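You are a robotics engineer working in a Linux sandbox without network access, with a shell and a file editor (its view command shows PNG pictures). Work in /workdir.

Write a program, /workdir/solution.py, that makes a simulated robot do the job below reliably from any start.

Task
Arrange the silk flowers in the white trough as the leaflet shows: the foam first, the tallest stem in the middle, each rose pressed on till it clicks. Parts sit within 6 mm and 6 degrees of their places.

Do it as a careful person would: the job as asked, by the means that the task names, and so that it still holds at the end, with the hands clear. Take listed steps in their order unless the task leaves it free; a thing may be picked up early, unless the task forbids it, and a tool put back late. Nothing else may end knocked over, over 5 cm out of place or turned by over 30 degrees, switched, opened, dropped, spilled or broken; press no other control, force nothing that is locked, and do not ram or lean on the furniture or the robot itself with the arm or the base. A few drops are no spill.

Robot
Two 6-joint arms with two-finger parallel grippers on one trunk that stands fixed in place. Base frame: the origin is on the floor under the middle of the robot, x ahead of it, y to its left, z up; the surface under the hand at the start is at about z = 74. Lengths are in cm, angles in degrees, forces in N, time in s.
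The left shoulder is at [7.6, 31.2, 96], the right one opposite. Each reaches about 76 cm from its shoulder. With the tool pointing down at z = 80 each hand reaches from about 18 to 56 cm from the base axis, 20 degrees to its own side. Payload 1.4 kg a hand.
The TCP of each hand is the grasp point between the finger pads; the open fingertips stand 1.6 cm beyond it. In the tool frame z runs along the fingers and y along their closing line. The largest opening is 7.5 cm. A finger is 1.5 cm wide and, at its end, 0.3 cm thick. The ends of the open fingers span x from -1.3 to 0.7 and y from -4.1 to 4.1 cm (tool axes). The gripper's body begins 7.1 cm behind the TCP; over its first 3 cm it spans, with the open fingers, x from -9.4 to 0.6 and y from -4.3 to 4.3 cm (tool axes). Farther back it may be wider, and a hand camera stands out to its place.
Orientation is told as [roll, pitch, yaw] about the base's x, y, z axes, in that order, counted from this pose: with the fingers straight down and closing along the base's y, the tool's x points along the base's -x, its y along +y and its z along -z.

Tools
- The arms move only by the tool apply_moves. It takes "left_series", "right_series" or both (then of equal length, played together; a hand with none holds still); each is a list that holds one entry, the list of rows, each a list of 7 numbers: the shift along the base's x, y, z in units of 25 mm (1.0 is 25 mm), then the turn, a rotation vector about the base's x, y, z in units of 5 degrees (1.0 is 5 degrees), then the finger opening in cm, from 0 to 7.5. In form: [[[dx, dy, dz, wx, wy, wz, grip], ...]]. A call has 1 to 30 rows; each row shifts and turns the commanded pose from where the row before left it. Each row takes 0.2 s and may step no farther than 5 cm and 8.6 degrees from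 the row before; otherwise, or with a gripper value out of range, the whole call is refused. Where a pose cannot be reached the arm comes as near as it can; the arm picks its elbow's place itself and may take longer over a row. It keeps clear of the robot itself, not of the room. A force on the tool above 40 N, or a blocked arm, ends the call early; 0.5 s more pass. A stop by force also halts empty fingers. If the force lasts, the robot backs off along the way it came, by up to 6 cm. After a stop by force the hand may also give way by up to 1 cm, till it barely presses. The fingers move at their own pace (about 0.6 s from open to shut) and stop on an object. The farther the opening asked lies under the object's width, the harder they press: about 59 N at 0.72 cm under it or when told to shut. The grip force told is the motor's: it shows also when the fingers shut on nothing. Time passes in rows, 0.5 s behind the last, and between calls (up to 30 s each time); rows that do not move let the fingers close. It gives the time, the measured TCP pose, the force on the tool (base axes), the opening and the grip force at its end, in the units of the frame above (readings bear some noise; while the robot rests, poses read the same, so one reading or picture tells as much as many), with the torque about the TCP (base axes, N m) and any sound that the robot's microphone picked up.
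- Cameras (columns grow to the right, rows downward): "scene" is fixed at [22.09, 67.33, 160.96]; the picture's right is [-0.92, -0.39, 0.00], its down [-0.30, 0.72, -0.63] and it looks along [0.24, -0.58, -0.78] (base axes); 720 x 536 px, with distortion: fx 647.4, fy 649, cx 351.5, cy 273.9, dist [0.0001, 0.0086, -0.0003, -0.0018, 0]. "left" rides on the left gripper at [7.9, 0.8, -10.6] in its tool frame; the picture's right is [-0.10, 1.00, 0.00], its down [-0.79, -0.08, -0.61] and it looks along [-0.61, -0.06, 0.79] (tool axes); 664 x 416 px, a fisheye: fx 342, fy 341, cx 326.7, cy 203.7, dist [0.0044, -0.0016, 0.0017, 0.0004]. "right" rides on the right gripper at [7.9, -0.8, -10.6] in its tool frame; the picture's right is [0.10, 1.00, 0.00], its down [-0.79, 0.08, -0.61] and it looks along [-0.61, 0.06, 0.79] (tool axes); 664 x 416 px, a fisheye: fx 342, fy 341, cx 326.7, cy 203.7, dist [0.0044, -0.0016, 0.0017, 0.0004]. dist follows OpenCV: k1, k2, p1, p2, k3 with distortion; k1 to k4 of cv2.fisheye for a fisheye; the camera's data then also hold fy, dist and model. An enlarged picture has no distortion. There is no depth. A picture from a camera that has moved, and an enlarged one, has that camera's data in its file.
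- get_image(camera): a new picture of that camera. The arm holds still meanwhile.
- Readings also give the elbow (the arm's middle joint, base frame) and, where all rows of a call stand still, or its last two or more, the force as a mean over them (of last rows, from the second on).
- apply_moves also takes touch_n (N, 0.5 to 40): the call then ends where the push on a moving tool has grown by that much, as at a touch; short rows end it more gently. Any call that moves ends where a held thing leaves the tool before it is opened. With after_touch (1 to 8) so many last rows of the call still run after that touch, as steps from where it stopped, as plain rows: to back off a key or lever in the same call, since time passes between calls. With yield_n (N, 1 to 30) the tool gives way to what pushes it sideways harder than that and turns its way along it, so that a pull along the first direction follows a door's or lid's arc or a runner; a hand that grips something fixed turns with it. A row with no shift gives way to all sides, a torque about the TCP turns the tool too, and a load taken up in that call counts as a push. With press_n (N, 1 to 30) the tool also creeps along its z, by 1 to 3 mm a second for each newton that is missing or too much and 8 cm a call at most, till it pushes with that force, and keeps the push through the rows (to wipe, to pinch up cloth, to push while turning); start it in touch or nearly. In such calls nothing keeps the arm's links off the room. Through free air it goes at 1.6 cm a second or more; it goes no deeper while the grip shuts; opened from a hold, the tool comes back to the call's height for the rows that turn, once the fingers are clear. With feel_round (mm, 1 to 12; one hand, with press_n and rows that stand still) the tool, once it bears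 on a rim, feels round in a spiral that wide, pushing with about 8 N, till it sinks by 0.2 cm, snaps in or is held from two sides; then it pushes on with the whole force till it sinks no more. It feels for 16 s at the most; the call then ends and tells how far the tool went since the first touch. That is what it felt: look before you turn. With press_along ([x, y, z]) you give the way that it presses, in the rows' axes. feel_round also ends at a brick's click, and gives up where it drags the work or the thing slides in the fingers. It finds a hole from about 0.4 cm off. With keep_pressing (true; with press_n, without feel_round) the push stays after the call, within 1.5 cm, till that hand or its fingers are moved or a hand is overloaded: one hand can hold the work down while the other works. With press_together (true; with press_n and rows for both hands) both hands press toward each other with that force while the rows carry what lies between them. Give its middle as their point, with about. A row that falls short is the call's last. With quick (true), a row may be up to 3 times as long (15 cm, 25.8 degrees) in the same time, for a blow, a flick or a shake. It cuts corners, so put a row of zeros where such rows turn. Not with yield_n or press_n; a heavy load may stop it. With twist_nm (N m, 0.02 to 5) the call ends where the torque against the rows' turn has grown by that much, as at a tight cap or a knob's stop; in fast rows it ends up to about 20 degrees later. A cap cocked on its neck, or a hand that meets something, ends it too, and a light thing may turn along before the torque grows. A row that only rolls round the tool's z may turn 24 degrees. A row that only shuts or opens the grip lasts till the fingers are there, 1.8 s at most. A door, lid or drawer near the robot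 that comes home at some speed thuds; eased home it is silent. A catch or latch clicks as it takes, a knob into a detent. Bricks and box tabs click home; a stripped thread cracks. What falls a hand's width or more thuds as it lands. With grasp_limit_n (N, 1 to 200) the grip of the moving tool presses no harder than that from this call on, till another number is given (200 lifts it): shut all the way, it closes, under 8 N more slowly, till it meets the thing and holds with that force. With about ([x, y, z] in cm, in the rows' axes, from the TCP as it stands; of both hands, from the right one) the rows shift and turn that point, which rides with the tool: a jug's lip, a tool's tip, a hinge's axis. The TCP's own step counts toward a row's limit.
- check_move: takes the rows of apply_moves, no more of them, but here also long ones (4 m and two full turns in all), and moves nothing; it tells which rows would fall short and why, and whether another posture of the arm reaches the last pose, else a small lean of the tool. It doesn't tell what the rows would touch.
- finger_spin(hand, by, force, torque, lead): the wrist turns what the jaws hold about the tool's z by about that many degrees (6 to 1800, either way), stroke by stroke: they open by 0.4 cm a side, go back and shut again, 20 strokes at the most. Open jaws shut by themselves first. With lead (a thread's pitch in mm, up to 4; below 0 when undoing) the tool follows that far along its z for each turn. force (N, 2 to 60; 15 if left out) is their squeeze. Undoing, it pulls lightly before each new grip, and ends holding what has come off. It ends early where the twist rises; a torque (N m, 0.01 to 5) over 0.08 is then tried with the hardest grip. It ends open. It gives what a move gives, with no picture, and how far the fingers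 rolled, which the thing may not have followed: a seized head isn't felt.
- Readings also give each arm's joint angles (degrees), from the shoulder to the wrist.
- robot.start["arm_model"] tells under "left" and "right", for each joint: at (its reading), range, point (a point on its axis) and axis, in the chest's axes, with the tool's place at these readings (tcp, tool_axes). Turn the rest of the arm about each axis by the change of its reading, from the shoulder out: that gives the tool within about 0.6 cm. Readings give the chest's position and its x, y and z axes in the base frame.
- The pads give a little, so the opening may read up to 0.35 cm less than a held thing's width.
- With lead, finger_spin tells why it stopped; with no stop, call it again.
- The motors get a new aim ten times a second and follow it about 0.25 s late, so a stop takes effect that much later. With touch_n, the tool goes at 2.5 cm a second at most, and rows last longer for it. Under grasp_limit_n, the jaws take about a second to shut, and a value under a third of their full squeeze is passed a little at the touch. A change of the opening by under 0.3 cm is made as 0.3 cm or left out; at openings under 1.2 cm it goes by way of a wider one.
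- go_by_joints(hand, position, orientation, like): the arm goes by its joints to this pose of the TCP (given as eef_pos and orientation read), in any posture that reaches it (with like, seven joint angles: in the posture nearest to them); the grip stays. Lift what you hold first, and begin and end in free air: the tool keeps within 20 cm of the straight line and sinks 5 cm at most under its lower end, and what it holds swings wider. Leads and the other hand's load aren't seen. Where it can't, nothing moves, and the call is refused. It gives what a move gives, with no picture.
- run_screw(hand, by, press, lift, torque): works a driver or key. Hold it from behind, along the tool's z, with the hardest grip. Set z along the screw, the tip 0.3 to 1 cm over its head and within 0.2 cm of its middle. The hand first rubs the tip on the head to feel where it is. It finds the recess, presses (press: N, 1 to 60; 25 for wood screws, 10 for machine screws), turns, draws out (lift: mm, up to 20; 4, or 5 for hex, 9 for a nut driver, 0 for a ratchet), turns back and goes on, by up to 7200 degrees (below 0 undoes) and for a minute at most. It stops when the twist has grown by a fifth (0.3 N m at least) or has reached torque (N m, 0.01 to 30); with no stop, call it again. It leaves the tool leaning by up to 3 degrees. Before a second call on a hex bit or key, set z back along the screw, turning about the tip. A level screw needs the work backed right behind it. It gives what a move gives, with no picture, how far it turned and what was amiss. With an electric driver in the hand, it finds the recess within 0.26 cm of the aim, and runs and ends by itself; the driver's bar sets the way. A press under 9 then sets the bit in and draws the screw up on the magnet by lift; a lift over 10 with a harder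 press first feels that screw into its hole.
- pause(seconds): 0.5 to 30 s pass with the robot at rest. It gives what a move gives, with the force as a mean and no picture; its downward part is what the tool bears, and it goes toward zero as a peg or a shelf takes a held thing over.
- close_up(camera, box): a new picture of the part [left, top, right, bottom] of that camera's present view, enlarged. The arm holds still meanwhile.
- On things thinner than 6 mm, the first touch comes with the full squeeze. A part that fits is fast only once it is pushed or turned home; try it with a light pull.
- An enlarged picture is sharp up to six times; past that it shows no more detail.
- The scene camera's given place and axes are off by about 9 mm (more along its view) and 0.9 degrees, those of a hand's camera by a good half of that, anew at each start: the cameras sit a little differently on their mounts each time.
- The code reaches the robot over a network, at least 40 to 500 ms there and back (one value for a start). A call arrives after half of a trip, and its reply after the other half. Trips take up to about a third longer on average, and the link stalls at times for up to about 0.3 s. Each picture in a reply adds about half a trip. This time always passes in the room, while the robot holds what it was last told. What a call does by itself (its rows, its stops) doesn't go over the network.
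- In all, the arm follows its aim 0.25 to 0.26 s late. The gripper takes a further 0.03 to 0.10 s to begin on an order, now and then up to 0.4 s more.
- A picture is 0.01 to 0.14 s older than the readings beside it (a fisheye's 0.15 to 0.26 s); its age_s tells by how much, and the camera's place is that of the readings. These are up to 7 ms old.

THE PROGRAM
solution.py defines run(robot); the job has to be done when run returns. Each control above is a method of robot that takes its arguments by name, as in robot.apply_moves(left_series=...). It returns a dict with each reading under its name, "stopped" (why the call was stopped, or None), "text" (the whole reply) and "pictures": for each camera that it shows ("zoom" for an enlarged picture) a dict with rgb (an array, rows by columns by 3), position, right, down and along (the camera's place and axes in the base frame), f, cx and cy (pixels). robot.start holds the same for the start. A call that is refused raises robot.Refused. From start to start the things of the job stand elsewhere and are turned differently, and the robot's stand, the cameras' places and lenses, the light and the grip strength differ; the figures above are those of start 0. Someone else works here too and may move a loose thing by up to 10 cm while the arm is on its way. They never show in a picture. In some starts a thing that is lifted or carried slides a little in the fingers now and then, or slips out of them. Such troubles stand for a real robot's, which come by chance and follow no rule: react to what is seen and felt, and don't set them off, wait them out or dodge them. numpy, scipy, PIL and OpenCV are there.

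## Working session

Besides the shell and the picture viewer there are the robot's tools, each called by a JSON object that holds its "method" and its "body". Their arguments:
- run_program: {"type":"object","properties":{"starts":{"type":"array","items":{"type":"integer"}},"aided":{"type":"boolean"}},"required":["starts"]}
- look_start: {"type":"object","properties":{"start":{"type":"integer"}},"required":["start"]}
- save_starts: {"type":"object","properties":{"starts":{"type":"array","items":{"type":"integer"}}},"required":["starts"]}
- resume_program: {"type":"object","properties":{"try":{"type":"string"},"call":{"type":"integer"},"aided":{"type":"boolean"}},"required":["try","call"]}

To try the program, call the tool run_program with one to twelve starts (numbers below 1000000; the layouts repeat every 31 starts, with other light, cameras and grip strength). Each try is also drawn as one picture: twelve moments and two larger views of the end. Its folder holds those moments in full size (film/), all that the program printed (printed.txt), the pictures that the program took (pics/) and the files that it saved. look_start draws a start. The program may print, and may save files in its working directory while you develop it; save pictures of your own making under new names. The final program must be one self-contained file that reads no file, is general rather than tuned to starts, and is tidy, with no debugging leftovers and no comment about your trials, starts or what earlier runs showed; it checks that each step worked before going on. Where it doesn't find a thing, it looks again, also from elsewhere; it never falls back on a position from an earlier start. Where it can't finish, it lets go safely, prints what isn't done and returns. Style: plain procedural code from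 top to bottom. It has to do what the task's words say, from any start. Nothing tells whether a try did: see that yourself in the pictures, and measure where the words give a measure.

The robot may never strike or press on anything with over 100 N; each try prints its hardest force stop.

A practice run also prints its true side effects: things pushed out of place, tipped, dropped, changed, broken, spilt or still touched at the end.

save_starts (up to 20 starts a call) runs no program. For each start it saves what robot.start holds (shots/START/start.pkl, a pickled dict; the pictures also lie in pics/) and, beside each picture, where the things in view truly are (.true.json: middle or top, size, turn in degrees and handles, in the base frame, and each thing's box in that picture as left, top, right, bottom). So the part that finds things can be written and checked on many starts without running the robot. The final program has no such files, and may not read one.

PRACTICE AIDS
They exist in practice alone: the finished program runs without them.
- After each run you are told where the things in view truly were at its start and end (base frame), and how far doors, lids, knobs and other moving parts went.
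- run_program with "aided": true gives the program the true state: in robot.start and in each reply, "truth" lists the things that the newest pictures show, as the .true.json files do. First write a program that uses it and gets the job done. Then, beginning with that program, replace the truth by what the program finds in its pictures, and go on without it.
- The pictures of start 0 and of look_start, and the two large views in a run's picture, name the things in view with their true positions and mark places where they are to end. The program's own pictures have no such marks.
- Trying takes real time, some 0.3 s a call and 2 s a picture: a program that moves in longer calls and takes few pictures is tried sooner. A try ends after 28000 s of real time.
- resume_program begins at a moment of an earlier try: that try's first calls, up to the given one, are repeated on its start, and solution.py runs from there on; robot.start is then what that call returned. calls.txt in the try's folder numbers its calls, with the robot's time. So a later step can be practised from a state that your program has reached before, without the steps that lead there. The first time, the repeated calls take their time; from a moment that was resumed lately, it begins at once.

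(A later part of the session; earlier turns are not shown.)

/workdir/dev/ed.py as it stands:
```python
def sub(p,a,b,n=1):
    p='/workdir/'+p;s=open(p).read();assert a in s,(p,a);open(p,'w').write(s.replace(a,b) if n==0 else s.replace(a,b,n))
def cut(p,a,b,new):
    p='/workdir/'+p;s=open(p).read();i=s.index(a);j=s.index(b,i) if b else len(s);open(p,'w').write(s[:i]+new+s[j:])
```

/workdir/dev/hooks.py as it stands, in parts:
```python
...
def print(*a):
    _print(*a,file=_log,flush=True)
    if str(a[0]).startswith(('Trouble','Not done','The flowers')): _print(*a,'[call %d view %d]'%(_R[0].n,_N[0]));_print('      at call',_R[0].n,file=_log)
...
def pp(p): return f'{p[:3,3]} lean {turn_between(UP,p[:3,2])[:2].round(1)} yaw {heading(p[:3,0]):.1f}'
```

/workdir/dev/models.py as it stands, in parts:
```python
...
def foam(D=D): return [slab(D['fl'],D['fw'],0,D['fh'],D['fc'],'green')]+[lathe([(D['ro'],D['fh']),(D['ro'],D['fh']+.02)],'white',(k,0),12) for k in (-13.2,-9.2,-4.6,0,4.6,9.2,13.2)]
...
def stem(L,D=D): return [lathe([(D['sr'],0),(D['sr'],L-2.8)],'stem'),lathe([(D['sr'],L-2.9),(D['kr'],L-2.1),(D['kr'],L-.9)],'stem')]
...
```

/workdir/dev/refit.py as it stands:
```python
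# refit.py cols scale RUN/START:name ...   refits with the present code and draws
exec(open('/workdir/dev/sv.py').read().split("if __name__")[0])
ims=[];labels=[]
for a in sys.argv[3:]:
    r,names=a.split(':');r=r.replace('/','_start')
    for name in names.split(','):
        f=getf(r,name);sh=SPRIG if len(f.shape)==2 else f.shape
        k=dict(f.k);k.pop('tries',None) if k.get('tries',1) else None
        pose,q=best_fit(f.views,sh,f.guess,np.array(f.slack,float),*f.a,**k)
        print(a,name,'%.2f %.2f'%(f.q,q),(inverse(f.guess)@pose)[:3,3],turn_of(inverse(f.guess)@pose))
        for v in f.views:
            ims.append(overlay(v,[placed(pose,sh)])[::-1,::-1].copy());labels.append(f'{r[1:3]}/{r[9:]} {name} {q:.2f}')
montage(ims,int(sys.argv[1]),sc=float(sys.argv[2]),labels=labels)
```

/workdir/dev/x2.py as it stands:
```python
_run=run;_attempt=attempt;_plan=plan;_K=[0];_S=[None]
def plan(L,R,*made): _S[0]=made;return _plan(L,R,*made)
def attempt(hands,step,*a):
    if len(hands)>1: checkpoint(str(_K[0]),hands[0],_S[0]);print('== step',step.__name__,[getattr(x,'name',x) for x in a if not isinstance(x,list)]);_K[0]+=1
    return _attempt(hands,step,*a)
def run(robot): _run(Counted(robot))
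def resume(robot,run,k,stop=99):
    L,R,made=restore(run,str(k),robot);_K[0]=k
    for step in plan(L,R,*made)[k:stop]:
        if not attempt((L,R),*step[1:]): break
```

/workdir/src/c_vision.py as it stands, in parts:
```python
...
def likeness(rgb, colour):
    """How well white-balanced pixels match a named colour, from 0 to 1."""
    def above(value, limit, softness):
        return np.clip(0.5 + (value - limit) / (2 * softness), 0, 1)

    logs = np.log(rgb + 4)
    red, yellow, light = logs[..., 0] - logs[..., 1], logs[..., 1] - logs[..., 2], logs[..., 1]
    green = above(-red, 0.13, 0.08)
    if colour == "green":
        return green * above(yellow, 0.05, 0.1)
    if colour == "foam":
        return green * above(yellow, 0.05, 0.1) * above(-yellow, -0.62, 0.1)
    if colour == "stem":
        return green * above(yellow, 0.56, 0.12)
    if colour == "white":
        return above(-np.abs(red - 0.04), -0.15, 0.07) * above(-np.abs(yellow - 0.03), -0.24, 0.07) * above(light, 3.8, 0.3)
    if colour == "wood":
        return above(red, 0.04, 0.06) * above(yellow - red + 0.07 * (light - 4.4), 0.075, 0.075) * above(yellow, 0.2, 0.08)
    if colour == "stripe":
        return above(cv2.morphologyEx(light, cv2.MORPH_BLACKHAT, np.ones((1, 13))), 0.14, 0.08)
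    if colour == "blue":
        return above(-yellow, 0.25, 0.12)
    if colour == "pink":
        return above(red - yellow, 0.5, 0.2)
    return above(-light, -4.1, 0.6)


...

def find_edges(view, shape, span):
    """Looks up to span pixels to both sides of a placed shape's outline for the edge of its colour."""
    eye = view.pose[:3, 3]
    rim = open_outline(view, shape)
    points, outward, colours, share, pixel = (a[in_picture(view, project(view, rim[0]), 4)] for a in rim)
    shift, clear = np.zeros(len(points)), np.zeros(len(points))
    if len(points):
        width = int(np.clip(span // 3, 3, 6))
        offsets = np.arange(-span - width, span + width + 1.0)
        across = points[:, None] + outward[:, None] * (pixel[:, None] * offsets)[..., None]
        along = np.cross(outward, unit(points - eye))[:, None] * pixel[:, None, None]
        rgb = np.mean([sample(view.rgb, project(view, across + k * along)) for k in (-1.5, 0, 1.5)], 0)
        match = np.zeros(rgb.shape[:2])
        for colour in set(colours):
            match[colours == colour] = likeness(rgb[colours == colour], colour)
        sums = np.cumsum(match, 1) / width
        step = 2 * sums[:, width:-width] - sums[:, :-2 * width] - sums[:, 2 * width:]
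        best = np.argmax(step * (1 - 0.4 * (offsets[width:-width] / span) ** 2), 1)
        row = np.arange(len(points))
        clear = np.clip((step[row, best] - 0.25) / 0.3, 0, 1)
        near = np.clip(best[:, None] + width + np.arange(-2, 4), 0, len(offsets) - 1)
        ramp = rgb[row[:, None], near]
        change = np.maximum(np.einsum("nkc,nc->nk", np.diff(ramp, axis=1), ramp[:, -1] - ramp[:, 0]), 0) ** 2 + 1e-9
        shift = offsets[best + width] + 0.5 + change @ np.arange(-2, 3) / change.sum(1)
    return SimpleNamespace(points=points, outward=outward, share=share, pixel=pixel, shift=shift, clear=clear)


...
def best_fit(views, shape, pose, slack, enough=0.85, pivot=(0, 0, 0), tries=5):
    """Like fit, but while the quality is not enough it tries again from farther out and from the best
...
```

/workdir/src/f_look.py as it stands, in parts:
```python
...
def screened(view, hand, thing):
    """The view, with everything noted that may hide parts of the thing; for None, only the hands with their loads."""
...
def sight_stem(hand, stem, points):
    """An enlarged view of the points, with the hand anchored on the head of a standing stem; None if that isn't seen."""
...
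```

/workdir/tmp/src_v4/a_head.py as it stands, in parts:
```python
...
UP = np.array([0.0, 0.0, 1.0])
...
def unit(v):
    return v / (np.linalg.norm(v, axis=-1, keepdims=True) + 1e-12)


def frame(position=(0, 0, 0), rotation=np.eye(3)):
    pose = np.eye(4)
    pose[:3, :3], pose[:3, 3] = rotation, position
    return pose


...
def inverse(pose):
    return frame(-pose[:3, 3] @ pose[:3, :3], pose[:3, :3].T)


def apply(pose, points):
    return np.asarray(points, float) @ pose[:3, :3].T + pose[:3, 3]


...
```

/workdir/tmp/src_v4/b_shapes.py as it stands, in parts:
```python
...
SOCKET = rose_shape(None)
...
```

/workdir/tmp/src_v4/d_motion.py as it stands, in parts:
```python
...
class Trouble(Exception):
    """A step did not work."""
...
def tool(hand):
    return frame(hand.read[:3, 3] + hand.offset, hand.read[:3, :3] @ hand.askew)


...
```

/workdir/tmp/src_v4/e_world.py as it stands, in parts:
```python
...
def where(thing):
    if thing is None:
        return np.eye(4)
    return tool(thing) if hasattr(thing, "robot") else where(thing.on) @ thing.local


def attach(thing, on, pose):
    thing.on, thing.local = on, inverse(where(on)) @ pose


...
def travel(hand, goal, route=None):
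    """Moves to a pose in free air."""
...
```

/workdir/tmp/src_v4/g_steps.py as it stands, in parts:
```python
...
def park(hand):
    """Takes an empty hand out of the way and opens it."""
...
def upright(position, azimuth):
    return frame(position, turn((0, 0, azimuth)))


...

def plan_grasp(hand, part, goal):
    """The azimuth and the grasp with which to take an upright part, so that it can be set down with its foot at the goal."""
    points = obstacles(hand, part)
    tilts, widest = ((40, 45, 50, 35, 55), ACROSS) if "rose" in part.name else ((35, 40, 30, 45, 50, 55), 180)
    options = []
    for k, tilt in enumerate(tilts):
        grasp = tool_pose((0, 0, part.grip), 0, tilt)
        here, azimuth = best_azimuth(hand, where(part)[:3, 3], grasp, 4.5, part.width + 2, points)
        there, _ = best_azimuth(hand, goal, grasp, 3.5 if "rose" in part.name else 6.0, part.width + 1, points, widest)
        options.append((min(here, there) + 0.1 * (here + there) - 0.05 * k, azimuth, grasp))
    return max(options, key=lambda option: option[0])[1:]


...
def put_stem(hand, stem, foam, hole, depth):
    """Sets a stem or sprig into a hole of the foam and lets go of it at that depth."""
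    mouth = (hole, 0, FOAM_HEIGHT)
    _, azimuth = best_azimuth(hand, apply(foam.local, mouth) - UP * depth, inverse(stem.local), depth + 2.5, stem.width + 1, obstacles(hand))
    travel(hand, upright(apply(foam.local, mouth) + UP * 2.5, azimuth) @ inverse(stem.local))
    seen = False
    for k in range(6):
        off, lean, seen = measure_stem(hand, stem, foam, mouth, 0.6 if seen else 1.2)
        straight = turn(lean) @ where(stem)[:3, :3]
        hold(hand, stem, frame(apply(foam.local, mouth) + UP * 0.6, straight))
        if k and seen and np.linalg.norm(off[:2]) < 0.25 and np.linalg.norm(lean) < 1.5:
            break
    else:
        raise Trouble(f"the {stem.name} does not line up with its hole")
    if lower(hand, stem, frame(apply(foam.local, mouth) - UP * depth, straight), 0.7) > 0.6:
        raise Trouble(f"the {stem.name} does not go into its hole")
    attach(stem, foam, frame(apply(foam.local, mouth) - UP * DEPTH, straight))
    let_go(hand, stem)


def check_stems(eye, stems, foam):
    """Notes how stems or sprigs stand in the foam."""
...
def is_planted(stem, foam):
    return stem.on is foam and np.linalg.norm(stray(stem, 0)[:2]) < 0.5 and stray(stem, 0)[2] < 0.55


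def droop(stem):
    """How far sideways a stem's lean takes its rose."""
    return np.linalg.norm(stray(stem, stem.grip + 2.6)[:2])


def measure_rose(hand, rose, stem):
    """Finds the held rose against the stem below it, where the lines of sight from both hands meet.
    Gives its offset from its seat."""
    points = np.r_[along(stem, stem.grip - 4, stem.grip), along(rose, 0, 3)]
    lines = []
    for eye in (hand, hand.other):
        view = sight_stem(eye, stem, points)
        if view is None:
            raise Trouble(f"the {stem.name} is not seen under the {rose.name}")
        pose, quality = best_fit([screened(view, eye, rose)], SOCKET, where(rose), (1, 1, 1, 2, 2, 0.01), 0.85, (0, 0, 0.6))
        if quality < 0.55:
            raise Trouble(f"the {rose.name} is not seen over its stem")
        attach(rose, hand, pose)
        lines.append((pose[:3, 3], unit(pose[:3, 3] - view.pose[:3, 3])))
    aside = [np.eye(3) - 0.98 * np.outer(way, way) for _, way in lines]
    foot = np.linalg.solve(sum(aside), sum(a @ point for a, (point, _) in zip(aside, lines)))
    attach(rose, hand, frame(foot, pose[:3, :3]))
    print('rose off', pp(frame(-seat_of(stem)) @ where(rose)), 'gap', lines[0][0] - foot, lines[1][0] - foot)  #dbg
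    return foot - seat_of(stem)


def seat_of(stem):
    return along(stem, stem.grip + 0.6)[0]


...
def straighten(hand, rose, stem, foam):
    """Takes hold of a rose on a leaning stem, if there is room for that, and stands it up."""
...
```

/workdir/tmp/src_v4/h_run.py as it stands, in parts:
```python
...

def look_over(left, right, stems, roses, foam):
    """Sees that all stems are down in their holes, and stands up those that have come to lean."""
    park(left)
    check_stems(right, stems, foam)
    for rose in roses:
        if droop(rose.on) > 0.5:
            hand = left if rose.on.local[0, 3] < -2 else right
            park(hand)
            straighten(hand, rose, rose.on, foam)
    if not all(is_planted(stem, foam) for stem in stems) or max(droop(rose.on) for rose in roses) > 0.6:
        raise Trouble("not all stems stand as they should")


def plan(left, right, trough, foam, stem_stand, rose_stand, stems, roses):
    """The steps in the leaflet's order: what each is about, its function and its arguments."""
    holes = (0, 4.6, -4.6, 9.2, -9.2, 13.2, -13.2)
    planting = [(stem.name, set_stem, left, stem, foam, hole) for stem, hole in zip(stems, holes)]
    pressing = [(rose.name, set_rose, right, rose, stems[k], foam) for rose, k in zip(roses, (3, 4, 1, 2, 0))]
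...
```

View /workdir/tmp/a.png

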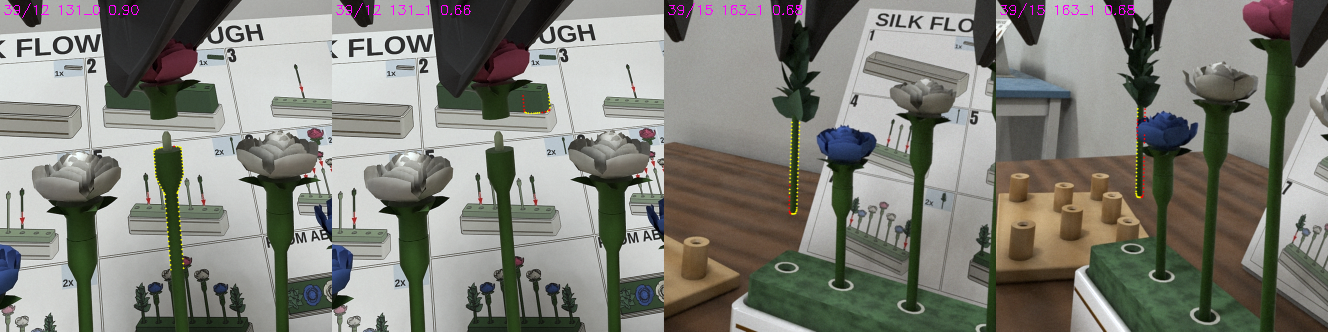

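```bash
cd /workdir; python3 - <<'E'
exec(open('/workdir/dev/ed.py').read())
sub('src/c_vision.py','''    if colour == "green":
        return green * above(yellow, 0.05, 0.1)
''','''    if colour == "green":
        return green * above(yellow, 0.05, 0.1) * (0.55 + 0.45 * above(yellow, 0.56, 0.12))
''')
E
python3 dev/refit.py 4 0.5 039/12:131_0,131_1 039/15:163_1; (time python3 dev/bench.py 039_start12 039_start17) 2>&1 | cut -c1-600 > tmp/b1.txt & (time python3 dev/bench.py 039_start15 038_start11 ) 2>&1 | cut -c1-600 > tmp/b2.txt; wait; cat tmp/b1.txt tmp/b2.txt
```

```text
039/12:131_0,131_1 131_0 0.90 0.68 [ 0.12  0.02 -0.07] [-0.1   0.04 -0.  ]
039/12:131_0,131_1 131_1 1.00 0.62 [-0.28  0.24  0.16] [-0.01  0.1  -0.  ]
039/15:163_1 163_1 0.85 0.68 [0.12 0.15 0.36] [-2.65 -0.14  0.02]
dark/1 4 old [0.93 0.94 0.98 0.99] new [0.93 0.94 0.98 0.99] t 0.02
     
wood/1 57 old [0.1  0.56 0.87 0.93] new [0.1  0.56 0.87 0.93] t 0.09
     39/12 002_0 0.12>0.12 d0.0; 39/17 002_0 0.22>0.22 d0.0; 39/17 004_0 0.10>0.10 d0.0
foam/1 219 old [0.   0.79 0.96 0.98] new [0.   0.77 0.96 0.98] t 0.12
     39/12 006_0 0.53>0.53 d0.0; 39/12 065_1 0.11>0.11 d0.2; 39/12 080_1 0.06>0.06 d0.7; 39/12 088_0 0.24>0.19 d1.2; 39/12 089_0 0.28>0.28 d0.0; 39/12 089_1 0.79>0.78 d0.4; 39/12 145_1 0.37>0.34 d3.0; 39/17 006_0 0.54>0.54 d0.0; 39/17 080_1 0.00>0.00 d0.0; 39/17 090_0 0.99>0.56 d3.3; 39/17 126_1 0.38>0.62 d3.7; 39/17 143_1 0.24>0.22 d0.0
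white/1 20 old [0.76 0.77 0.81 0.98] new [0.77 0.77 0.8  0.98] t 0.26
     
foam/2 9 old [0.89 0.9  0.93 0.95] new [0.89 0.9  0.93 0.95] t 0.12
     
stem5/1 96 old [0.65 0.76 0.9  0.97] new [0.62 0.67 0.75 0.85] t 0.31
     39/12 067_0 1.00>0.90 d0.7; 39/12 069_0 1.00>0.93 d0.9; 39/12 071_0 0.88>0.81 d1.2; 39/12 073_0 0.90>0.85 d0.6; 39/12 084_0 0.98>0.73 d0.6; 39/12 112_0 0.79>0.91 d0.9; 39/12 114_0 0.76>0.93 d1.2; 39/12 131_0 0.90>0.78 d0.4; 39/12 151_0 0.76>0.73 d1.0; 39/17 069_0 0.78>0.67 d0.5; 39/17 088_0 0.77>0.81 d0.7
stem3/2 32 old [0.68 0.7  0.86 0.91] new [0.55 0.68 0.84 0.91] t 0.41
     39/12 052_1 0.69>0.55 d0.0
green/1 82 old [0.56 0.9  0.97 1.  ] new [0.41 0.67 0.74 0.81] t 0.17
     39/12 111_1 0.98>0.87 d0.7; 39/12 131_1 1.00>0.62 d2.8; 39/12 133_1 1.00>0.45 d3.8; 39/12 134_1 0.60>0.76 d2.1; 39/12 135_1 1.00>0.98 d0.8; 39/12 137_1 1.00>0.70 d2.5; 39/12 139_1 0.66>0.71 d2.4; 39/12 141_1 0.56>0.41 d0.9; 39/12 143_1 1.00>0.70 d2.7; 39/17 064_1 1.00>0.80 d0.5; 39/17 081_1 1.00>0.79 d0.5; 39/17 144_1 1.00>0.83 d0.6; 39/17 146_1 0.99>0.77 d0.6
stem5/2 53 old [0.72 0.81 0.93 0.96] new [0.71 0.84 0.93 0.96] t 0.18
     
stem2/2 15 old [0.61 0.7  0.86 0.91] new [0.61 0.7  0.87 0.93] t 0.25
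     39/17 172_1 0.86>0.78 d0.7

real	1m59.496s
user	1m57.343s
sys	0m1.002s
dark/1 4 old [0.93 0.94 0.98 1.  ] new [0.93 0.94 0.98 1.  ] t 0.01
     
wood/1 52 old [0.07 0.81 0.84 0.9 ] new [0.07 0.81 0.84 0.9 ] t 0.06
     39/15 005_0 0.15>0.15 d0.0; 38/11 002_0 0.07>0.07 d0.0
foam/1 210 old [0.52 0.92 0.97 0.98] new [0.49 0.92 0.97 0.98] t 0.09
     39/15 006_0 0.56>0.56 d0.0; 38/11 007_0 0.54>0.54 d0.0; 38/11 075_1 0.52>0.49 d0.6
white/1 20 old [0.75 0.76 0.81 0.9 ] new [0.75 0.76 0.81 0.89] t 0.34
     
foam/2 9 old [0.83 0.83 0.88 0.9 ] new [0.83 0.83 0.88 0.9 ] t 0.14
     
stem5/1 86 old [0.65 0.78 0.9  0.98] new [0.61 0.68 0.79 0.86] t 0.30
     39/15 084_0 0.87>0.91 d0.7; 39/15 106_0 0.97>0.75 d0.5; 39/15 115_0 0.94>0.85 d0.5; 39/15 143_0 0.91>0.69 d0.5; 38/11 083_0 0.89>0.77 d0.5; 38/11 107_0 0.87>0.71 d0.6; 38/11 131_0 1.00>0.77 d0.7; 38/11 135_0 0.83>0.81 d0.8; 38/11 148_0 0.96>0.77 d0.5; 38/11 152_0 0.85>0.84 d0.5
stem3/2 31 old [0.69 0.77 0.87 0.93] new [0.67 0.72 0.81 0.91] t 0.38
     
green/1 70 old [0.86 0.91 0.99 1.  ] new [0.49 0.7  0.79 0.88] t 0.15
     39/15 066_1 0.98>0.84 d0.6; 39/15 105_1 0.91>0.84 d0.7; 39/15 142_1 0.96>0.76 d0.6; 38/11 082_1 1.00>0.79 d0.7; 38/11 110_1 0.98>0.49 d0.2; 38/11 111_1 0.94>0.98 d1.5; 38/11 128_1 1.00>0.77 d0.4; 38/11 130_1 1.00>0.80 d0.5; 38/11 151_1 0.93>0.50 d0.1
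stem5/2 56 old [0.85 0.9  0.94 0.98] new [0.88 0.92 0.95 0.98] t 0.11
     
stem2/2 15 old [0.67 0.72 0.86 0.93] new [0.66 0.67 0.84 0.93] t 0.27
     39/15 163_1 0.85>0.68 d2.4

real	1m40.243s
user	1m35.797s
sys	0m0.771s
```

```bash
cd /workdir; python3 - <<'E'
exec(open('/workdir/dev/ed.py').read())
sub('src/c_vision.py',''' * (0.55 + 0.45 * above(yellow, 0.56, 0.12))
''','''
''')
sub('src/c_vision.py','''        match = np.zeros(rgb.shape[:2])
        for colour in set(colours):
            match[colours == colour] = likeness(rgb[colours == colour], colour)
        sums = np.cumsum(match, 1) / width
        step = 2 * sums[:, width:-width] - sums[:, :-2 * width] - sums[:, 2 * width:]
''','''        step = np.zeros((len(points), 2 * span + 1))
        for colour in set(colours):
            step[colours == colour] = colour_steps(rgb[colours == colour], colour, width)
''')
sub('src/c_vision.py','''def find_edges(view''','''def colour_steps(rgb, colour, width):
    """How sharply a colour ends at each place along rows of pixels. A stem's green also stands out a little from other greens."""
    sums = np.cumsum(likeness(rgb, colour), 1) / width
    step = 2 * sums[:, width:-width] - sums[:, :-2 * width] - sums[:, 2 * width:]
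    return np.maximum(step, 0.6 * colour_steps(rgb, "stem", width)) if colour == "green" else step


def find_edges(view''')
E
python3 dev/refit.py 4 0.5 039/12:131_0,131_1,133_1,134_1,137_1,139_1,141_1,143_1; (time python3 dev/bench.py 039_start12 039_start17) 2>&1 | cut -c1-600 > tmp/b1.txt & (time python3 dev/bench.py 039_start15 038_start11 ) 2>&1 | cut -c1-600 > tmp/b2.txt; wait; cat tmp/b1.txt tmp/b2.txt | grep -A1 'stem\|green'
```

```text
039/12:131_0,131_1,133_1,134_1,137_1,139_1,141_1,143_1 131_0 0.90 0.90 [-0.8  -0.27  0.18] [-0.12 -0.03  0.  ]
039/12:131_0,131_1,133_1,134_1,137_1,139_1,141_1,143_1 131_1 1.00 0.71 [-0.07 -0.19  0.09] [ 0.01  0.08 -0.  ]
039/12:131_0,131_1,133_1,134_1,137_1,139_1,141_1,143_1 133_1 1.00 0.65 [-0.2  -0.05  0.09] [-0.03  0.02  0.  ]
039/12:131_0,131_1,133_1,134_1,137_1,139_1,141_1,143_1 134_1 0.60 1.00 [-0.31 -0.2   2.  ] [-0.03  0.23 -0.  ]
039/12:131_0,131_1,133_1,134_1,137_1,139_1,141_1,143_1 137_1 1.00 0.72 [-0.09 -0.18 -0.01] [-0.   -0.04 -0.  ]
039/12:131_0,131_1,133_1,134_1,137_1,139_1,141_1,143_1 139_1 0.66 0.93 [-0.19 -0.14  0.03] [ 0.02 -0.09 -0.  ]
039/12:131_0,131_1,133_1,134_1,137_1,139_1,141_1,143_1 141_1 0.56 0.55 [0.51 0.42 0.31] [ 0.04 -0.17 -0.  ]
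039/12:131_0,131_1,133_1,134_1,137_1,139_1,141_1,143_1 143_1 1.00 0.72 [-0.18 -0.15  0.02] [ 0.03 -0.13 -0.  ]
stem5/1 96 old [0.65 0.76 0.9  0.97] new [0.65 0.75 0.9  0.97] t 0.17
     39/12 069_0 1.00>0.83 d0.8; 39/12 071_0 0.88>0.72 d0.9; 39/12 112_0 0.79>0.91 d0.5; 39/12 116_0 0.79>0.79 d0.6; 39/12 131_0 0.90>0.90 d0.5; 39/12 151_0 0.76>0.75 d0.5; 39/17 069_0 0.78>0.79 d0.5; 39/17 131_0 0.93>0.75 d0.8
stem3/2 32 old [0.68 0.7  0.86 0.91] new [0.54 0.7  0.86 0.91] t 0.35
     39/12 052_1 0.69>0.54 d0.0
green/1 82 old [0.56 0.9  0.97 1.  ] new [0.55 0.77 0.97 1.  ] t 0.06
     39/12 131_1 1.00>0.70 d2.8; 39/12 133_1 1.00>0.65 d3.8; 39/12 134_1 0.60>0.99 d2.0; 39/12 135_1 1.00>1.00 d1.5; 39/12 137_1 1.00>0.72 d2.5; 39/12 139_1 0.66>0.93 d2.2; 39/12 140_1 0.99>0.98 d0.6; 39/12 141_1 0.56>0.55 d0.9; 39/12 143_1 1.00>0.76 d2.9
stem5/2 53 old [0.72 0.81 0.93 0.96] new [0.72 0.86 0.95 0.97] t 0.16
     
stem2/2 15 old [0.61 0.7  0.86 0.91] new [0.61 0.66 0.85 0.91] t 0.26
     
--
stem5/1 86 old [0.65 0.78 0.9  0.98] new [0.65 0.8  0.91 0.98] t 0.15
     39/15 084_0 0.87>0.90 d0.8; 38/11 085_0 0.85>0.88 d0.6; 38/11 111_0 0.90>0.90 d0.4
stem3/2 31 old [0.69 0.77 0.87 0.93] new [0.67 0.77 0.87 0.94] t 0.22
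     
green/1 70 old [0.86 0.91 0.99 1.  ] new [0.81 0.89 0.99 1.  ] t 0.05
     38/11 111_1 0.94>0.81 d1.2
stem5/2 56 old [0.85 0.9  0.94 0.98] new [0.89 0.94 0.97 0.99] t 0.11
     
stem2/2 15 old [0.67 0.72 0.86 0.93] new [0.68 0.69 0.83 0.93] t 0.26
     39/15 159_1 0.87>0.86 d0.5; 39/15 163_1 0.85>0.68 d2.4
```

View /workdir/tmp/a.png

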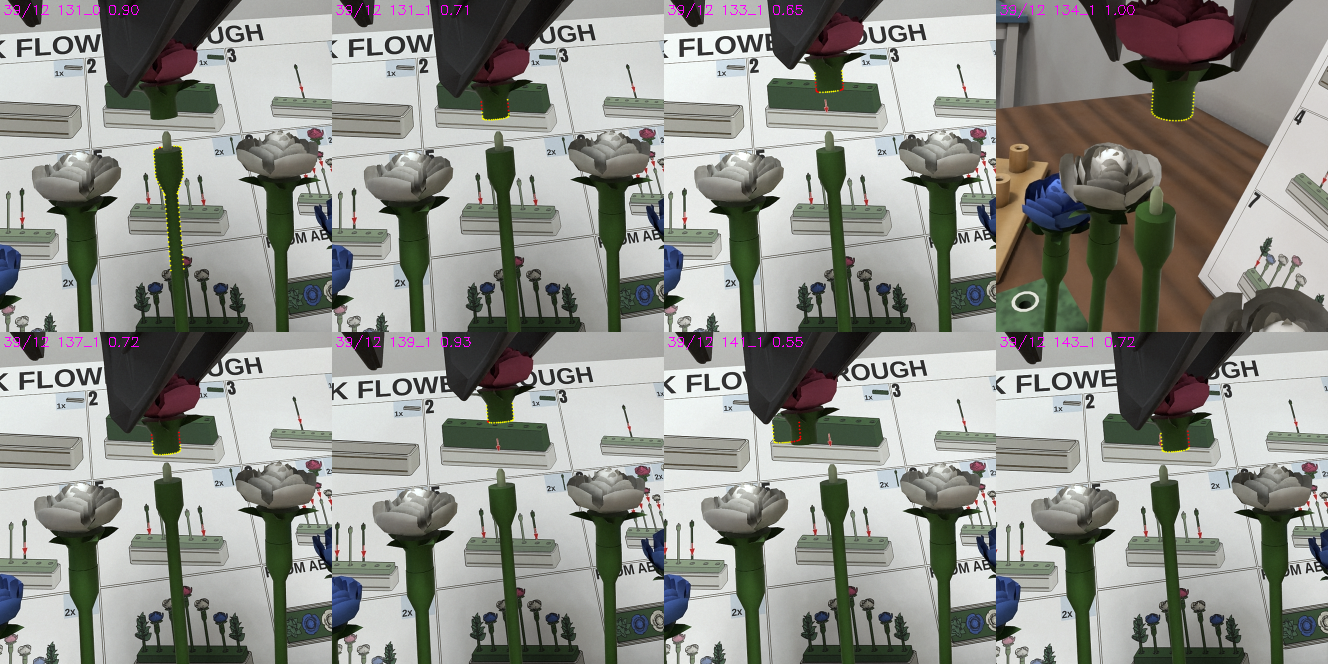

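```bash
cd /workdir; python3 - <<'E'
import glob,re,numpy as np
g=[]
for f in sorted(glob.glob('runs/03[4-9]*/log.txt')):
    for l in open(f):
        if l.startswith('rose off'):
            m=re.findall(r'\[([^\]]*)\]',l.split('gap')[1]);a,b=[np.array(x.split(),float) for x in m]
            g.append((abs(a[2]-b[2]),np.linalg.norm(a),np.linalg.norm(b),f[5:16]))
a=np.array([x[:3] for x in g]);print(len(a),np.percentile(a,[50,90,95,98,100],axis=0).round(2))
print([ (round(x[0],2),x[3]) for x in g if x[0]>0.45])
E
grep -h 'in foam' runs/039_start15/log.txt | tail -22 | cut -c1-120
```

```text
110 [[0.11 0.18 0.12]
 [0.26 0.46 0.35]
 [1.21 1.13 0.82]
 [2.44 1.69 1.21]
 [3.54 2.24 1.94]]
[(np.float64(1.06), '038_start11'), (np.float64(1.61), '038_start13'), (np.float64(2.28), '039_start12'), (np.float64(3.54), '039_start12'), (np.float64(0.78), '039_start12'), (np.float64(2.47), '039_start12'), (np.float64(1.34), '039_start12'), (np.float64(2.6), '039_start12')]
in foam medium stem [4.64 0.06 2.94] lean [2.  0.2] yaw 104.4 q 0.99
in foam medium stem [4.64 0.08 2.96] lean [1.9 0.1] yaw 104.4 q 0.98
in foam medium stem [4.63 0.06 2.92] lean [ 0.  -0.2] yaw 104.4 q 1.00
in foam medium stem [4.63 0.04 2.93] lean [ 0.3 -0. ] yaw 104.4 q 0.97
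in foam medium stem [-4.66  0.03  2.91] lean [1.8 0.3] yaw 63.6 q 0.99
in foam medium stem [-4.57 -0.03  2.94] lean [ 0.2 -0.3] yaw 63.6 q 0.97
in foam medium stem [-4.57 -0.03  2.95] lean [ 0.3 -0.4] yaw 63.6 q 0.96
in foam tall stem [ 0.07 -0.03  2.93] lean [-0.4 -0.4] yaw 59.4 q 0.91
in foam tall stem [ 0.07 -0.04  2.92] lean [ 0.1 -0.1] yaw 59.4 q 1.00
in foam leaf sprig [13.15  0.1   2.4 ] lean [ 0.7 -0.3] yaw 34.3 q 0.87
in foam leaf sprig [-13.05  -0.1    3.07] lean [ 0.4 -0.7] yaw 144.3 q 0.87
in foam tall stem [0.01 0.   2.93] lean [-1.5 -1.5] yaw 59.4 q 0.94
in foam medium stem [4.56 0.05 2.89] lean [1.8 1.7] yaw 104.3 q 0.97
in foam medium stem [-4.62  0.01  2.92] lean [-1.3 -1.1] yaw 63.6 q 0.98
in foam short stem [9.19 0.02 2.87] lean [1.6 1.4] yaw 107.0 q 0.95
in foam short stem [-9.22  0.01  2.96] lean [-1.1  1.7] yaw 68.9 q 0.99
in foam medium stem [4.56 0.07 2.93] lean [1.9 1.7] yaw 104.3 q 0.94
in foam medium stem [ 4.64 -0.04  2.99] lean [0.1 0.1] yaw 104.4 q 0.98
in foam medium stem [ 4.65 -0.01  2.92] lean [ 0.3 -0.3] yaw 104.4 q 0.97
in foam tall stem [ 0.07 -0.06  2.94] lean [-1.7 -2.1] yaw 59.4 q 1.00
in foam tall stem [-0.01 -0.    2.93] lean [-0.2 -0.3] yaw 59.4 q 0.99
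in foam tall stem [-0.04 -0.03  2.93] lean [ 0.3 -0. ] yaw 59.4 q 0.99
```

```bash
cd /workdir; python3 - <<'E'
exec(open('/workdir/dev/ed.py').read())
cut('src/g_steps.py','''    lines = []
    for eye in (hand, hand.other):''','''def seat_of''','''    grasp, lines = rose.local, []
    for eye in (hand, hand.other):
        view = sight_stem(eye, stem, points)
        if view is None:
            raise Trouble(f"the {stem.name} is not seen under the {rose.name}")
        pose, quality = best_fit([screened(view, eye, rose)], SOCKET, tool(hand) @ grasp, (0.7, 0.7, 0.7, 2, 2, 0.01), 0.85, (0, 0, 0.6))
        if quality < 0.55:
            raise Trouble(f"the {rose.name} is not seen over its stem")
        grasp = inverse(tool(hand)) @ pose
        lines.append((pose[:3, 3], unit(pose[:3, 3] - view.pose[:3, 3])))
    points, ways = np.array(lines).transpose(1, 0, 2)
    if abs((points[0] - points[1]) @ unit(np.cross(*ways))) > 0.6:
        raise Trouble(f"the two views of the {rose.name} disagree")
    aside = [np.eye(3) - 0.98 * np.outer(way, way) for way in ways]
    foot = np.linalg.solve(sum(aside), sum(a @ point for a, point in zip(aside, points)))
    attach(rose, hand, frame(foot, pose[:3, :3]))
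    print('rose off', pp(frame(-seat_of(stem)) @ where(rose)), 'gap', lines[0][0] - foot, lines[1][0] - foot)  #dbg
    return foot - seat_of(stem)


''')
sub('src/g_steps.py','''    travel(hand, upright(apply(foam.local, mouth) + UP * 2.5, azimuth) @ inverse(stem.local))''','''    travel(hand, upright(apply(foam.local, np.add(mouth, (1.5 * np.sign(hole), 0, 2.5))), azimuth) @ inverse(stem.local))''')
cut('src/h_run.py','def look_over','def plan','''def look_over(left, right, stems, roses, foam):
    """Sees that all stems are down in their holes, and stands up those that have come to lean."""
    for limit in (0.35, 0.4, 0.45, np.inf):
        park(left)
        check_stems(right, stems, foam)
        leaning = [rose for rose in roses if droop(rose.on) > max(limit, 0.5 * ("blue" in rose.name))]
        if not leaning:
            break
        for rose in leaning:
            hand = left if rose.on.local[0, 3] < -2 else right
            park(hand)
            straighten(hand, rose, rose.on, foam)
    if not all(is_planted(stem, foam) for stem in stems) or max(droop(rose.on) for rose in roses) > 0.6:
        raise Trouble("not all stems stand as they should")


''')
E
python3 dev/build.py dev/x2.py
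```

```text
(no output)
```

{"method": "run_program", "body": {"starts": [15,16,18,19,20,0]}}

```text
start 15: the program ran to its end; ended at 1546 s after 1251 calls; force stops 0; side effects: none; picture: runs/040_start15/film.png
truly, at the start (base frame, cm): white trough middle [49.7, 4.1, 76.9], turned -90.0 degrees; foam block middle [36.6, 6.0, 77.3], turned -89.0 degrees; short stem middle [53.4, 41.7, 80.7], turned -103.0 degrees; medium stem middle [58.9, 44.3, 82.5], turned -103.0 degrees; tall stem middle [56.1, 29.5, 84.3], turned -103.0 degrees; medium stem middle [57.7, 36.9, 82.5], turned -103.0 degrees; short stem middle [51.8, 34.4, 80.7], turned -103.0 degrees; leaf sprig middle [49.5, 46.5, 81.8], turned -103.0 degrees; leaf sprig middle [46.3, 31.9, 81.8], turned -103.0 degrees; blue silk rose middle [44.9, -33.1, 77.4], turned -118.0 degrees; white silk rose middle [49.9, -39.7, 77.4], turned -118.0 degrees; pink silk rose middle [48.2, -26.9, 77.4], turned -118.0 degrees; white silk rose middle [56.5, -27.3, 77.4], turned -118.0 degrees; blue silk rose middle [53.2, -33.5, 77.4], turned -118.0 degrees; flower head stand middle [49.7, -31.6, 75.1], turned -118.0 degrees; stem stand middle [53.1, 37.9, 76.1], turned -103.0 degrees
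truly, at the end (base frame, cm): white trough middle [49.7, 4.1, 76.9], turned -90.0 degrees; foam block middle [49.7, 4.0, 78.0], turned -90.0 degrees; short stem middle [49.7, 13.3, 83.1], turned -135.0 degrees; medium stem middle [49.6, 8.6, 84.9], turned -141.0 degrees; tall stem middle [49.6, 4.0, 86.7], turned -135.0 degrees; medium stem middle [49.6, -0.5, 84.9], turned -93.0 degrees; short stem middle [49.6, -5.1, 83.1], turned -45.0 degrees; leaf sprig middle [49.7, 17.2, 84.1], turned -71.0 degrees; leaf sprig middle [49.8, -9.3, 84.2], turned -161.0 degrees; blue silk rose middle [49.6, -5.1, 89.6], turned -64.0 degrees; white silk rose middle [49.6, 8.6, 93.2], turned -61.0 degrees; pink silk rose middle [49.6, 4.0, 96.8], turned -79.0 degrees; white silk rose middle [49.6, -0.5, 93.2], turned -77.0 degrees; blue silk rose middle [49.7, 13.3, 89.6], turned -64.0 degrees; flower head stand middle [49.4, -31.6, 75.1], turned -118.0 degrees; stem stand middle [53.1, 37.9, 76.1], turned -102.0 degrees
Trouble: the medium stem is not seen in the foam. [call 799 view 132]
The flowers are arranged. [call 1251 view 211]

start 16: the program ran to its end; ended at 1290 s after 1026 calls; force stops 0; side effects: none; picture: runs/040_start16/film.png
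truly, at the start (base frame, cm): white trough middle [49.7, 4.1, 76.9], turned -90.0 degrees; foam block middle [36.3, 2.2, 77.3], turned -88.0 degrees; short stem middle [51.9, 43.3, 80.7], turned -91.0 degrees; medium stem middle [56.7, 47.0, 82.5], turned -91.0 degrees; tall stem middle [56.9, 31.9, 84.3], turned -91.0 degrees; medium stem middle [57.0, 39.5, 82.5], turned -91.0 degrees; short stem middle [51.7, 35.8, 80.7], turned -91.0 degrees; leaf sprig middle [47.1, 47.3, 81.8], turned -91.0 degrees; leaf sprig middle [46.8, 32.3, 81.8], turned -91.0 degrees; blue silk rose middle [40.8, -32.0, 77.4], turned -120.0 degrees; white silk rose middle [45.5, -38.7, 77.4], turned -120.0 degrees; pink silk rose middle [44.3, -25.9, 77.4], turned -120.0 degrees; white silk rose middle [52.5, -26.6, 77.4], turned -120.0 degrees; blue silk rose middle [49.0, -32.7, 77.4], turned -120.0 degrees; flower head stand middle [45.5, -30.7, 75.1], turned -120.0 degrees; stem stand middle [52.3, 39.5, 76.1], turned -91.0 degrees
truly, at the end (base frame, cm): white trough middle [49.7, 4.1, 76.9], turned -90.0 degrees; foam block middle [49.6, 4.0, 78.0], turned -90.0 degrees; short stem middle [49.6, 13.2, 83.1], turned -134.0 degrees; medium stem middle [49.7, 8.7, 84.9], turned -176.0 degrees; tall stem middle [49.6, 4.0, 86.7], turned -117.0 degrees; medium stem middle [49.7, -0.6, 84.9], turned -86.0 degrees; short stem middle [49.6, -5.1, 83.1], turned -27.0 degrees; leaf sprig middle [49.8, 17.4, 84.2], turned -57.0 degrees; leaf sprig middle [49.7, -9.0, 84.2], turned -158.0 degrees; blue silk rose middle [49.6, 13.2, 89.6], turned -70.0 degrees; white silk rose middle [49.7, 8.7, 93.2], turned -108.0 degrees; pink silk rose middle [49.6, 4.0, 96.8], turned -76.0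 degrees; white silk rose middle [49.7, -0.6, 93.2], turned -77.0 degrees; blue silk rose middle [49.6, -5.1, 89.6], turned -35.0 degrees; flower head stand middle [45.3, -30.7, 75.1], turned -120.0 degrees; stem stand middle [52.2, 39.5, 76.1], turned -91.0 degrees
Trouble: the medium stem is not seen in the foam. [call 763 view 134]
The flowers are arranged. [call 1026 view 177]

start 18: the program ran to its end; ended at 1534 s after 1037 calls; force stops 0; side effects: none; picture: runs/040_start18/film.png
truly, at the start (base frame, cm): white trough middle [49.7, 4.1, 76.9], turned -90.0 degrees; foam block middle [36.7, 4.1, 77.3], turned -90.0 degrees; short stem middle [53.8, 41.1, 80.7], turned -102.0 degrees; medium stem middle [59.3, 43.8, 82.5], turned -102.0 degrees; tall stem middle [56.7, 29.0, 84.3], turned -102.0 degrees; medium stem middle [58.2, 36.4, 82.5], turned -102.0 degrees; short stem middle [52.3, 33.8, 80.7], turned -102.0 degrees; leaf sprig middle [49.9, 45.9, 81.8], turned -102.0 degrees; leaf sprig middle [46.8, 31.2, 81.8], turned -102.0 degrees; blue silk rose middle [45.3, -32.6, 77.4], turned -92.0 degrees; white silk rose middle [52.7, -36.3, 77.4], turned -92.0 degrees; pink silk rose middle [45.5, -25.6, 77.4], turned -92.0 degrees; white silk rose middle [53.1, -22.3, 77.4], turned -92.0 degrees; blue silk rose middle [52.9, -29.3, 77.4], turned -92.0 degrees; flower head stand middle [48.9, -29.2, 75.1], turned -92.0 degrees; stem stand middle [53.5, 37.3, 76.1], turned -102.0 degrees
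truly, at the end (base frame, cm): white trough middle [49.7, 4.1, 76.9], turned -90.0 degrees; foam block middle [49.8, 4.1, 78.0], turned -90.0 degrees; short stem middle [49.9, 13.2, 83.1], turned -153.0 degrees; medium stem middle [49.8, 8.7, 84.9], turned 173.0 degrees; tall stem middle [49.8, 4.0, 86.7], turned -133.0 degrees; medium stem middle [49.8, -0.6, 84.9], turned -99.0 degrees; short stem middle [49.7, -5.2, 83.1], turned -43.0 degrees; leaf sprig middle [49.9, 17.2, 84.2], turned -65.0 degrees; leaf sprig middle [49.9, -9.1, 84.1], turned -162.0 degrees; blue silk rose middle [49.5, -5.5, 89.6], turned -46.0 degrees; white silk rose middle [49.8, 8.7, 93.2], turned -34.0 degrees; pink silk rose middle [49.8, 4.0, 96.8], turned -54.0 degrees; white silk rose middle [49.8, -0.6, 93.2], turned -82.0 degrees; blue silk rose middle [50.1, 13.0, 89.6], turned -84.0 degrees; flower head stand middle [48.7, -29.2, 75.1], turned -92.0 degrees; stem stand middle [53.5, 37.3, 76.1], turned -102.0 degrees
Trouble: the right hand does not get to where it should. [call 278 view 46]
The flowers are arranged. [call 1037 view 176]

start 19: the program ran to its end; ended at 1132 s after 803 calls; force stops 0; side effects: none; picture: runs/040_start19/film.png
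truly, at the start (base frame, cm): white trough middle [49.7, 4.1, 76.9], turned -90.0 degrees; foam block middle [37.5, -2.8, 77.3], turned -91.0 degrees; short stem middle [46.1, 43.9, 80.7], turned -84.0 degrees; medium stem middle [50.5, 48.2, 82.5], turned -84.0 degrees; tall stem middle [52.6, 33.2, 84.3], turned -84.0 degrees; medium stem middle [51.7, 40.7, 82.5], turned -84.0 degrees; short stem middle [47.0, 36.4, 80.7], turned -84.0 degrees; leaf sprig middle [40.9, 47.2, 81.8], turned -84.0 degrees; leaf sprig middle [42.5, 32.3, 81.8], turned -84.0 degrees; blue silk rose middle [51.6, -34.0, 77.4], turned -85.0 degrees; white silk rose middle [59.3, -36.8, 77.4], turned -85.0 degrees; pink silk rose middle [51.0, -27.0, 77.4], turned -85.0 degrees; white silk rose middle [58.1, -22.9, 77.4], turned -85.0 degrees; blue silk rose middle [58.7, -29.9, 77.4], turned -85.0 degrees; stem stand middle [47.0, 40.2, 76.1], turned -84.0 degrees; flower head stand middle [54.8, -30.2, 75.1], turned -85.0 degrees
truly, at the end (base frame, cm): white trough middle [49.7, 4.1, 76.9], turned -90.0 degrees; foam block middle [49.7, 4.1, 80.3], turned -90.0 degrees; short stem middle [49.7, 12.2, 86.8], turned 154.0 degrees; medium stem middle [49.7, 7.3, 87.8], turned -146.0 degrees; tall stem middle [49.7, 2.4, 88.8], turned -117.0 degrees; medium stem middle [49.7, -1.8, 86.3], turned -98.0 degrees; short stem middle [49.6, -6.0, 83.8], turned -45.0 degrees; leaf sprig middle [40.8, 47.2, 81.8], turned -84.0 degrees; leaf sprig middle [42.5, 32.3, 81.8], turned -84.0 degrees; blue silk rose middle [49.5, -7.2, 90.2], turned -45.0 degrees; white silk rose middle [49.8, 5.7, 96.0], turned -22.0 degrees; pink silk rose middle [50.7, -27.0, 77.4], turned -85.0 degrees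; white silk rose middle [49.8, -3.4, 94.5], turned -68.0 degrees; blue silk rose middle [49.8, 10.9, 93.2], turned -42.0 degrees; stem stand middle [47.0, 40.2, 76.1], turned -84.0 degrees; flower head stand middle [54.5, -30.2, 75.1], turned -85.0 degrees
Trouble: the medium stem is not where it was. [call 757 view 130]
Trouble: the foam is not where it was. [call 776 view 136]
Trouble: the foam is not where it was. [call 790 view 140]
Trouble: the foam is not where it was. [call 801 view 143]
Not done: white rose, pink rose, leaf sprig, leaf sprig, last look. [call 803 view 143]

start 20: the program ran to its end; ended at 1455 s after 922 calls; force stops 0; side effects: none; picture: runs/040_start20/film.png
truly, at the start (base frame, cm): white trough middle [47.5, 3.2, 76.9], turned -102.0 degrees; foam block middle [36.7, 4.1, 77.3], turned -90.0 degrees; short stem middle [52.4, 44.1, 80.7], turned -108.0 degrees; medium stem middle [58.1, 46.2, 82.5], turned -108.0 degrees; tall stem middle [53.8, 31.7, 84.3], turned -108.0 degrees; medium stem middle [56.2, 38.9, 82.5], turned -108.0 degrees; short stem middle [50.0, 37.0, 80.7], turned -108.0 degrees; leaf sprig middle [49.0, 49.3, 81.8], turned -108.0 degrees; leaf sprig middle [44.3, 35.1, 81.8], turned -108.0 degrees; blue silk rose middle [43.1, -33.8, 77.4], turned -96.0 degrees; white silk rose middle [50.2, -38.2, 77.4], turned -96.0 degrees; pink silk rose middle [43.9, -26.9, 77.4], turned -96.0 degrees; white silk rose middle [51.7, -24.2, 77.4], turned -96.0 degrees; blue silk rose middle [51.0, -31.2, 77.4], turned -96.0 degrees; flower head stand middle [47.0, -30.8, 75.1], turned -96.0 degrees; stem stand middle [51.7, 40.4, 76.1], turned -108.0 degrees
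truly, at the end (base frame, cm): white trough middle [47.5, 3.2, 76.9], turned -102.0 degrees; foam block middle [47.4, 3.2, 78.0], turned -102.0 degrees; short stem middle [49.2, 12.2, 83.1], turned -169.0 degrees; medium stem middle [48.2, 7.6, 84.9], turned -165.0 degrees; tall stem middle [47.3, 3.2, 86.7], turned -148.0 degrees; medium stem middle [46.4, -1.3, 84.9], turned -123.0 degrees; short stem middle [45.5, -5.8, 83.1], turned -49.0 degrees; leaf sprig middle [50.3, 16.2, 84.2], turned -88.0 degrees; leaf sprig middle [44.6, -9.9, 84.2], turned 174.0 degrees; blue silk rose middle [45.5, -5.8, 89.6], turned -53.0 degrees; white silk rose middle [48.1, 7.4, 93.2], turned -45.0 degrees; pink silk rose middle [47.3, 3.2, 96.8], turned -64.0 degrees; white silk rose middle [46.4, -1.3, 93.2], turned -62.0 degrees; blue silk rose middle [49.2, 12.2, 89.6], turned -35.0 degrees; flower head stand middle [46.8, -30.7, 75.1], turned -96.0 degrees; stem stand middle [51.6, 40.4, 76.1], turned -108.0 degrees
Trouble: the foam is not seen at the trough. [call 48 view 13]
The flowers are arranged. [call 922 view 160]

start 0: the program ran to its end; ended at 1320 s after 1036 calls; force stops 0; side effects: none; picture: runs/040_start0/film.png
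truly, at the start (base frame, cm): white trough middle [50.7, 4.6, 76.9], turned -91.0 degrees; foam block middle [36.7, 4.1, 77.3], turned -90.0 degrees; short stem middle [54.1, 40.8, 80.7], turned -105.0 degrees; medium stem middle [59.7, 43.1, 82.5], turned -106.0 degrees; tall stem middle [56.2, 28.5, 84.3], turned -106.0 degrees; medium stem middle [58.1, 35.8, 82.5], turned -106.0 degrees; short stem middle [52.1, 33.6, 80.7], turned -105.0 degrees; leaf sprig middle [50.5, 45.8, 81.8], turned -105.0 degrees; leaf sprig middle [46.5, 31.4, 81.8], turned -105.0 degrees; blue silk rose middle [42.4, -36.1, 77.4], turned -73.0 degrees; white silk rose middle [50.6, -37.3, 77.4], turned -73.0 degrees; pink silk rose middle [40.3, -29.4, 77.4], turned -73.0 degrees; white silk rose middle [46.5, -23.9, 77.4], turned -73.0 degrees; blue silk rose middle [48.5, -30.6, 77.4], turned -73.0 degrees; flower head stand middle [44.7, -31.8, 75.1], turned -73.0 degrees; stem stand middle [53.6, 37.0, 76.1], turned -105.0 degrees
truly, at the end (base frame, cm): white trough middle [50.7, 4.6, 76.9], turned -91.0 degrees; foam block middle [50.6, 4.5, 78.0], turned -91.0 degrees; short stem middle [50.7, 13.6, 83.1], turned -152.0 degrees; medium stem middle [50.7, 9.1, 84.9], turned -145.0 degrees; tall stem middle [50.7, 4.6, 86.7], turned -135.0 degrees; medium stem middle [50.6, -0.1, 84.9], turned -98.0 degrees; short stem middle [50.4, -4.8, 83.1], turned -45.0 degrees; leaf sprig middle [50.8, 17.7, 84.1], turned -70.0 degrees; leaf sprig middle [50.3, -8.8, 84.2], turned -169.0 degrees; blue silk rose middle [50.6, 13.4, 89.6], turned -82.0 degrees; white silk rose middle [50.7, 9.1, 93.2], turned -57.0 degrees; pink silk rose middle [50.7, 4.6, 96.8], turned -29.0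 degrees; white silk rose middle [50.6, -0.1, 93.2], turned -31.0 degrees; blue silk rose middle [50.2, -5.0, 89.6], turned -78.0 degrees; flower head stand middle [44.5, -31.7, 75.1], turned -73.0 degrees; stem stand middle [53.5, 37.0, 76.1], turned -105.0 degrees
Trouble: the medium stem is not seen in the foam. [call 703 view 122]
The flowers are arranged. [call 1036 view 181]
```

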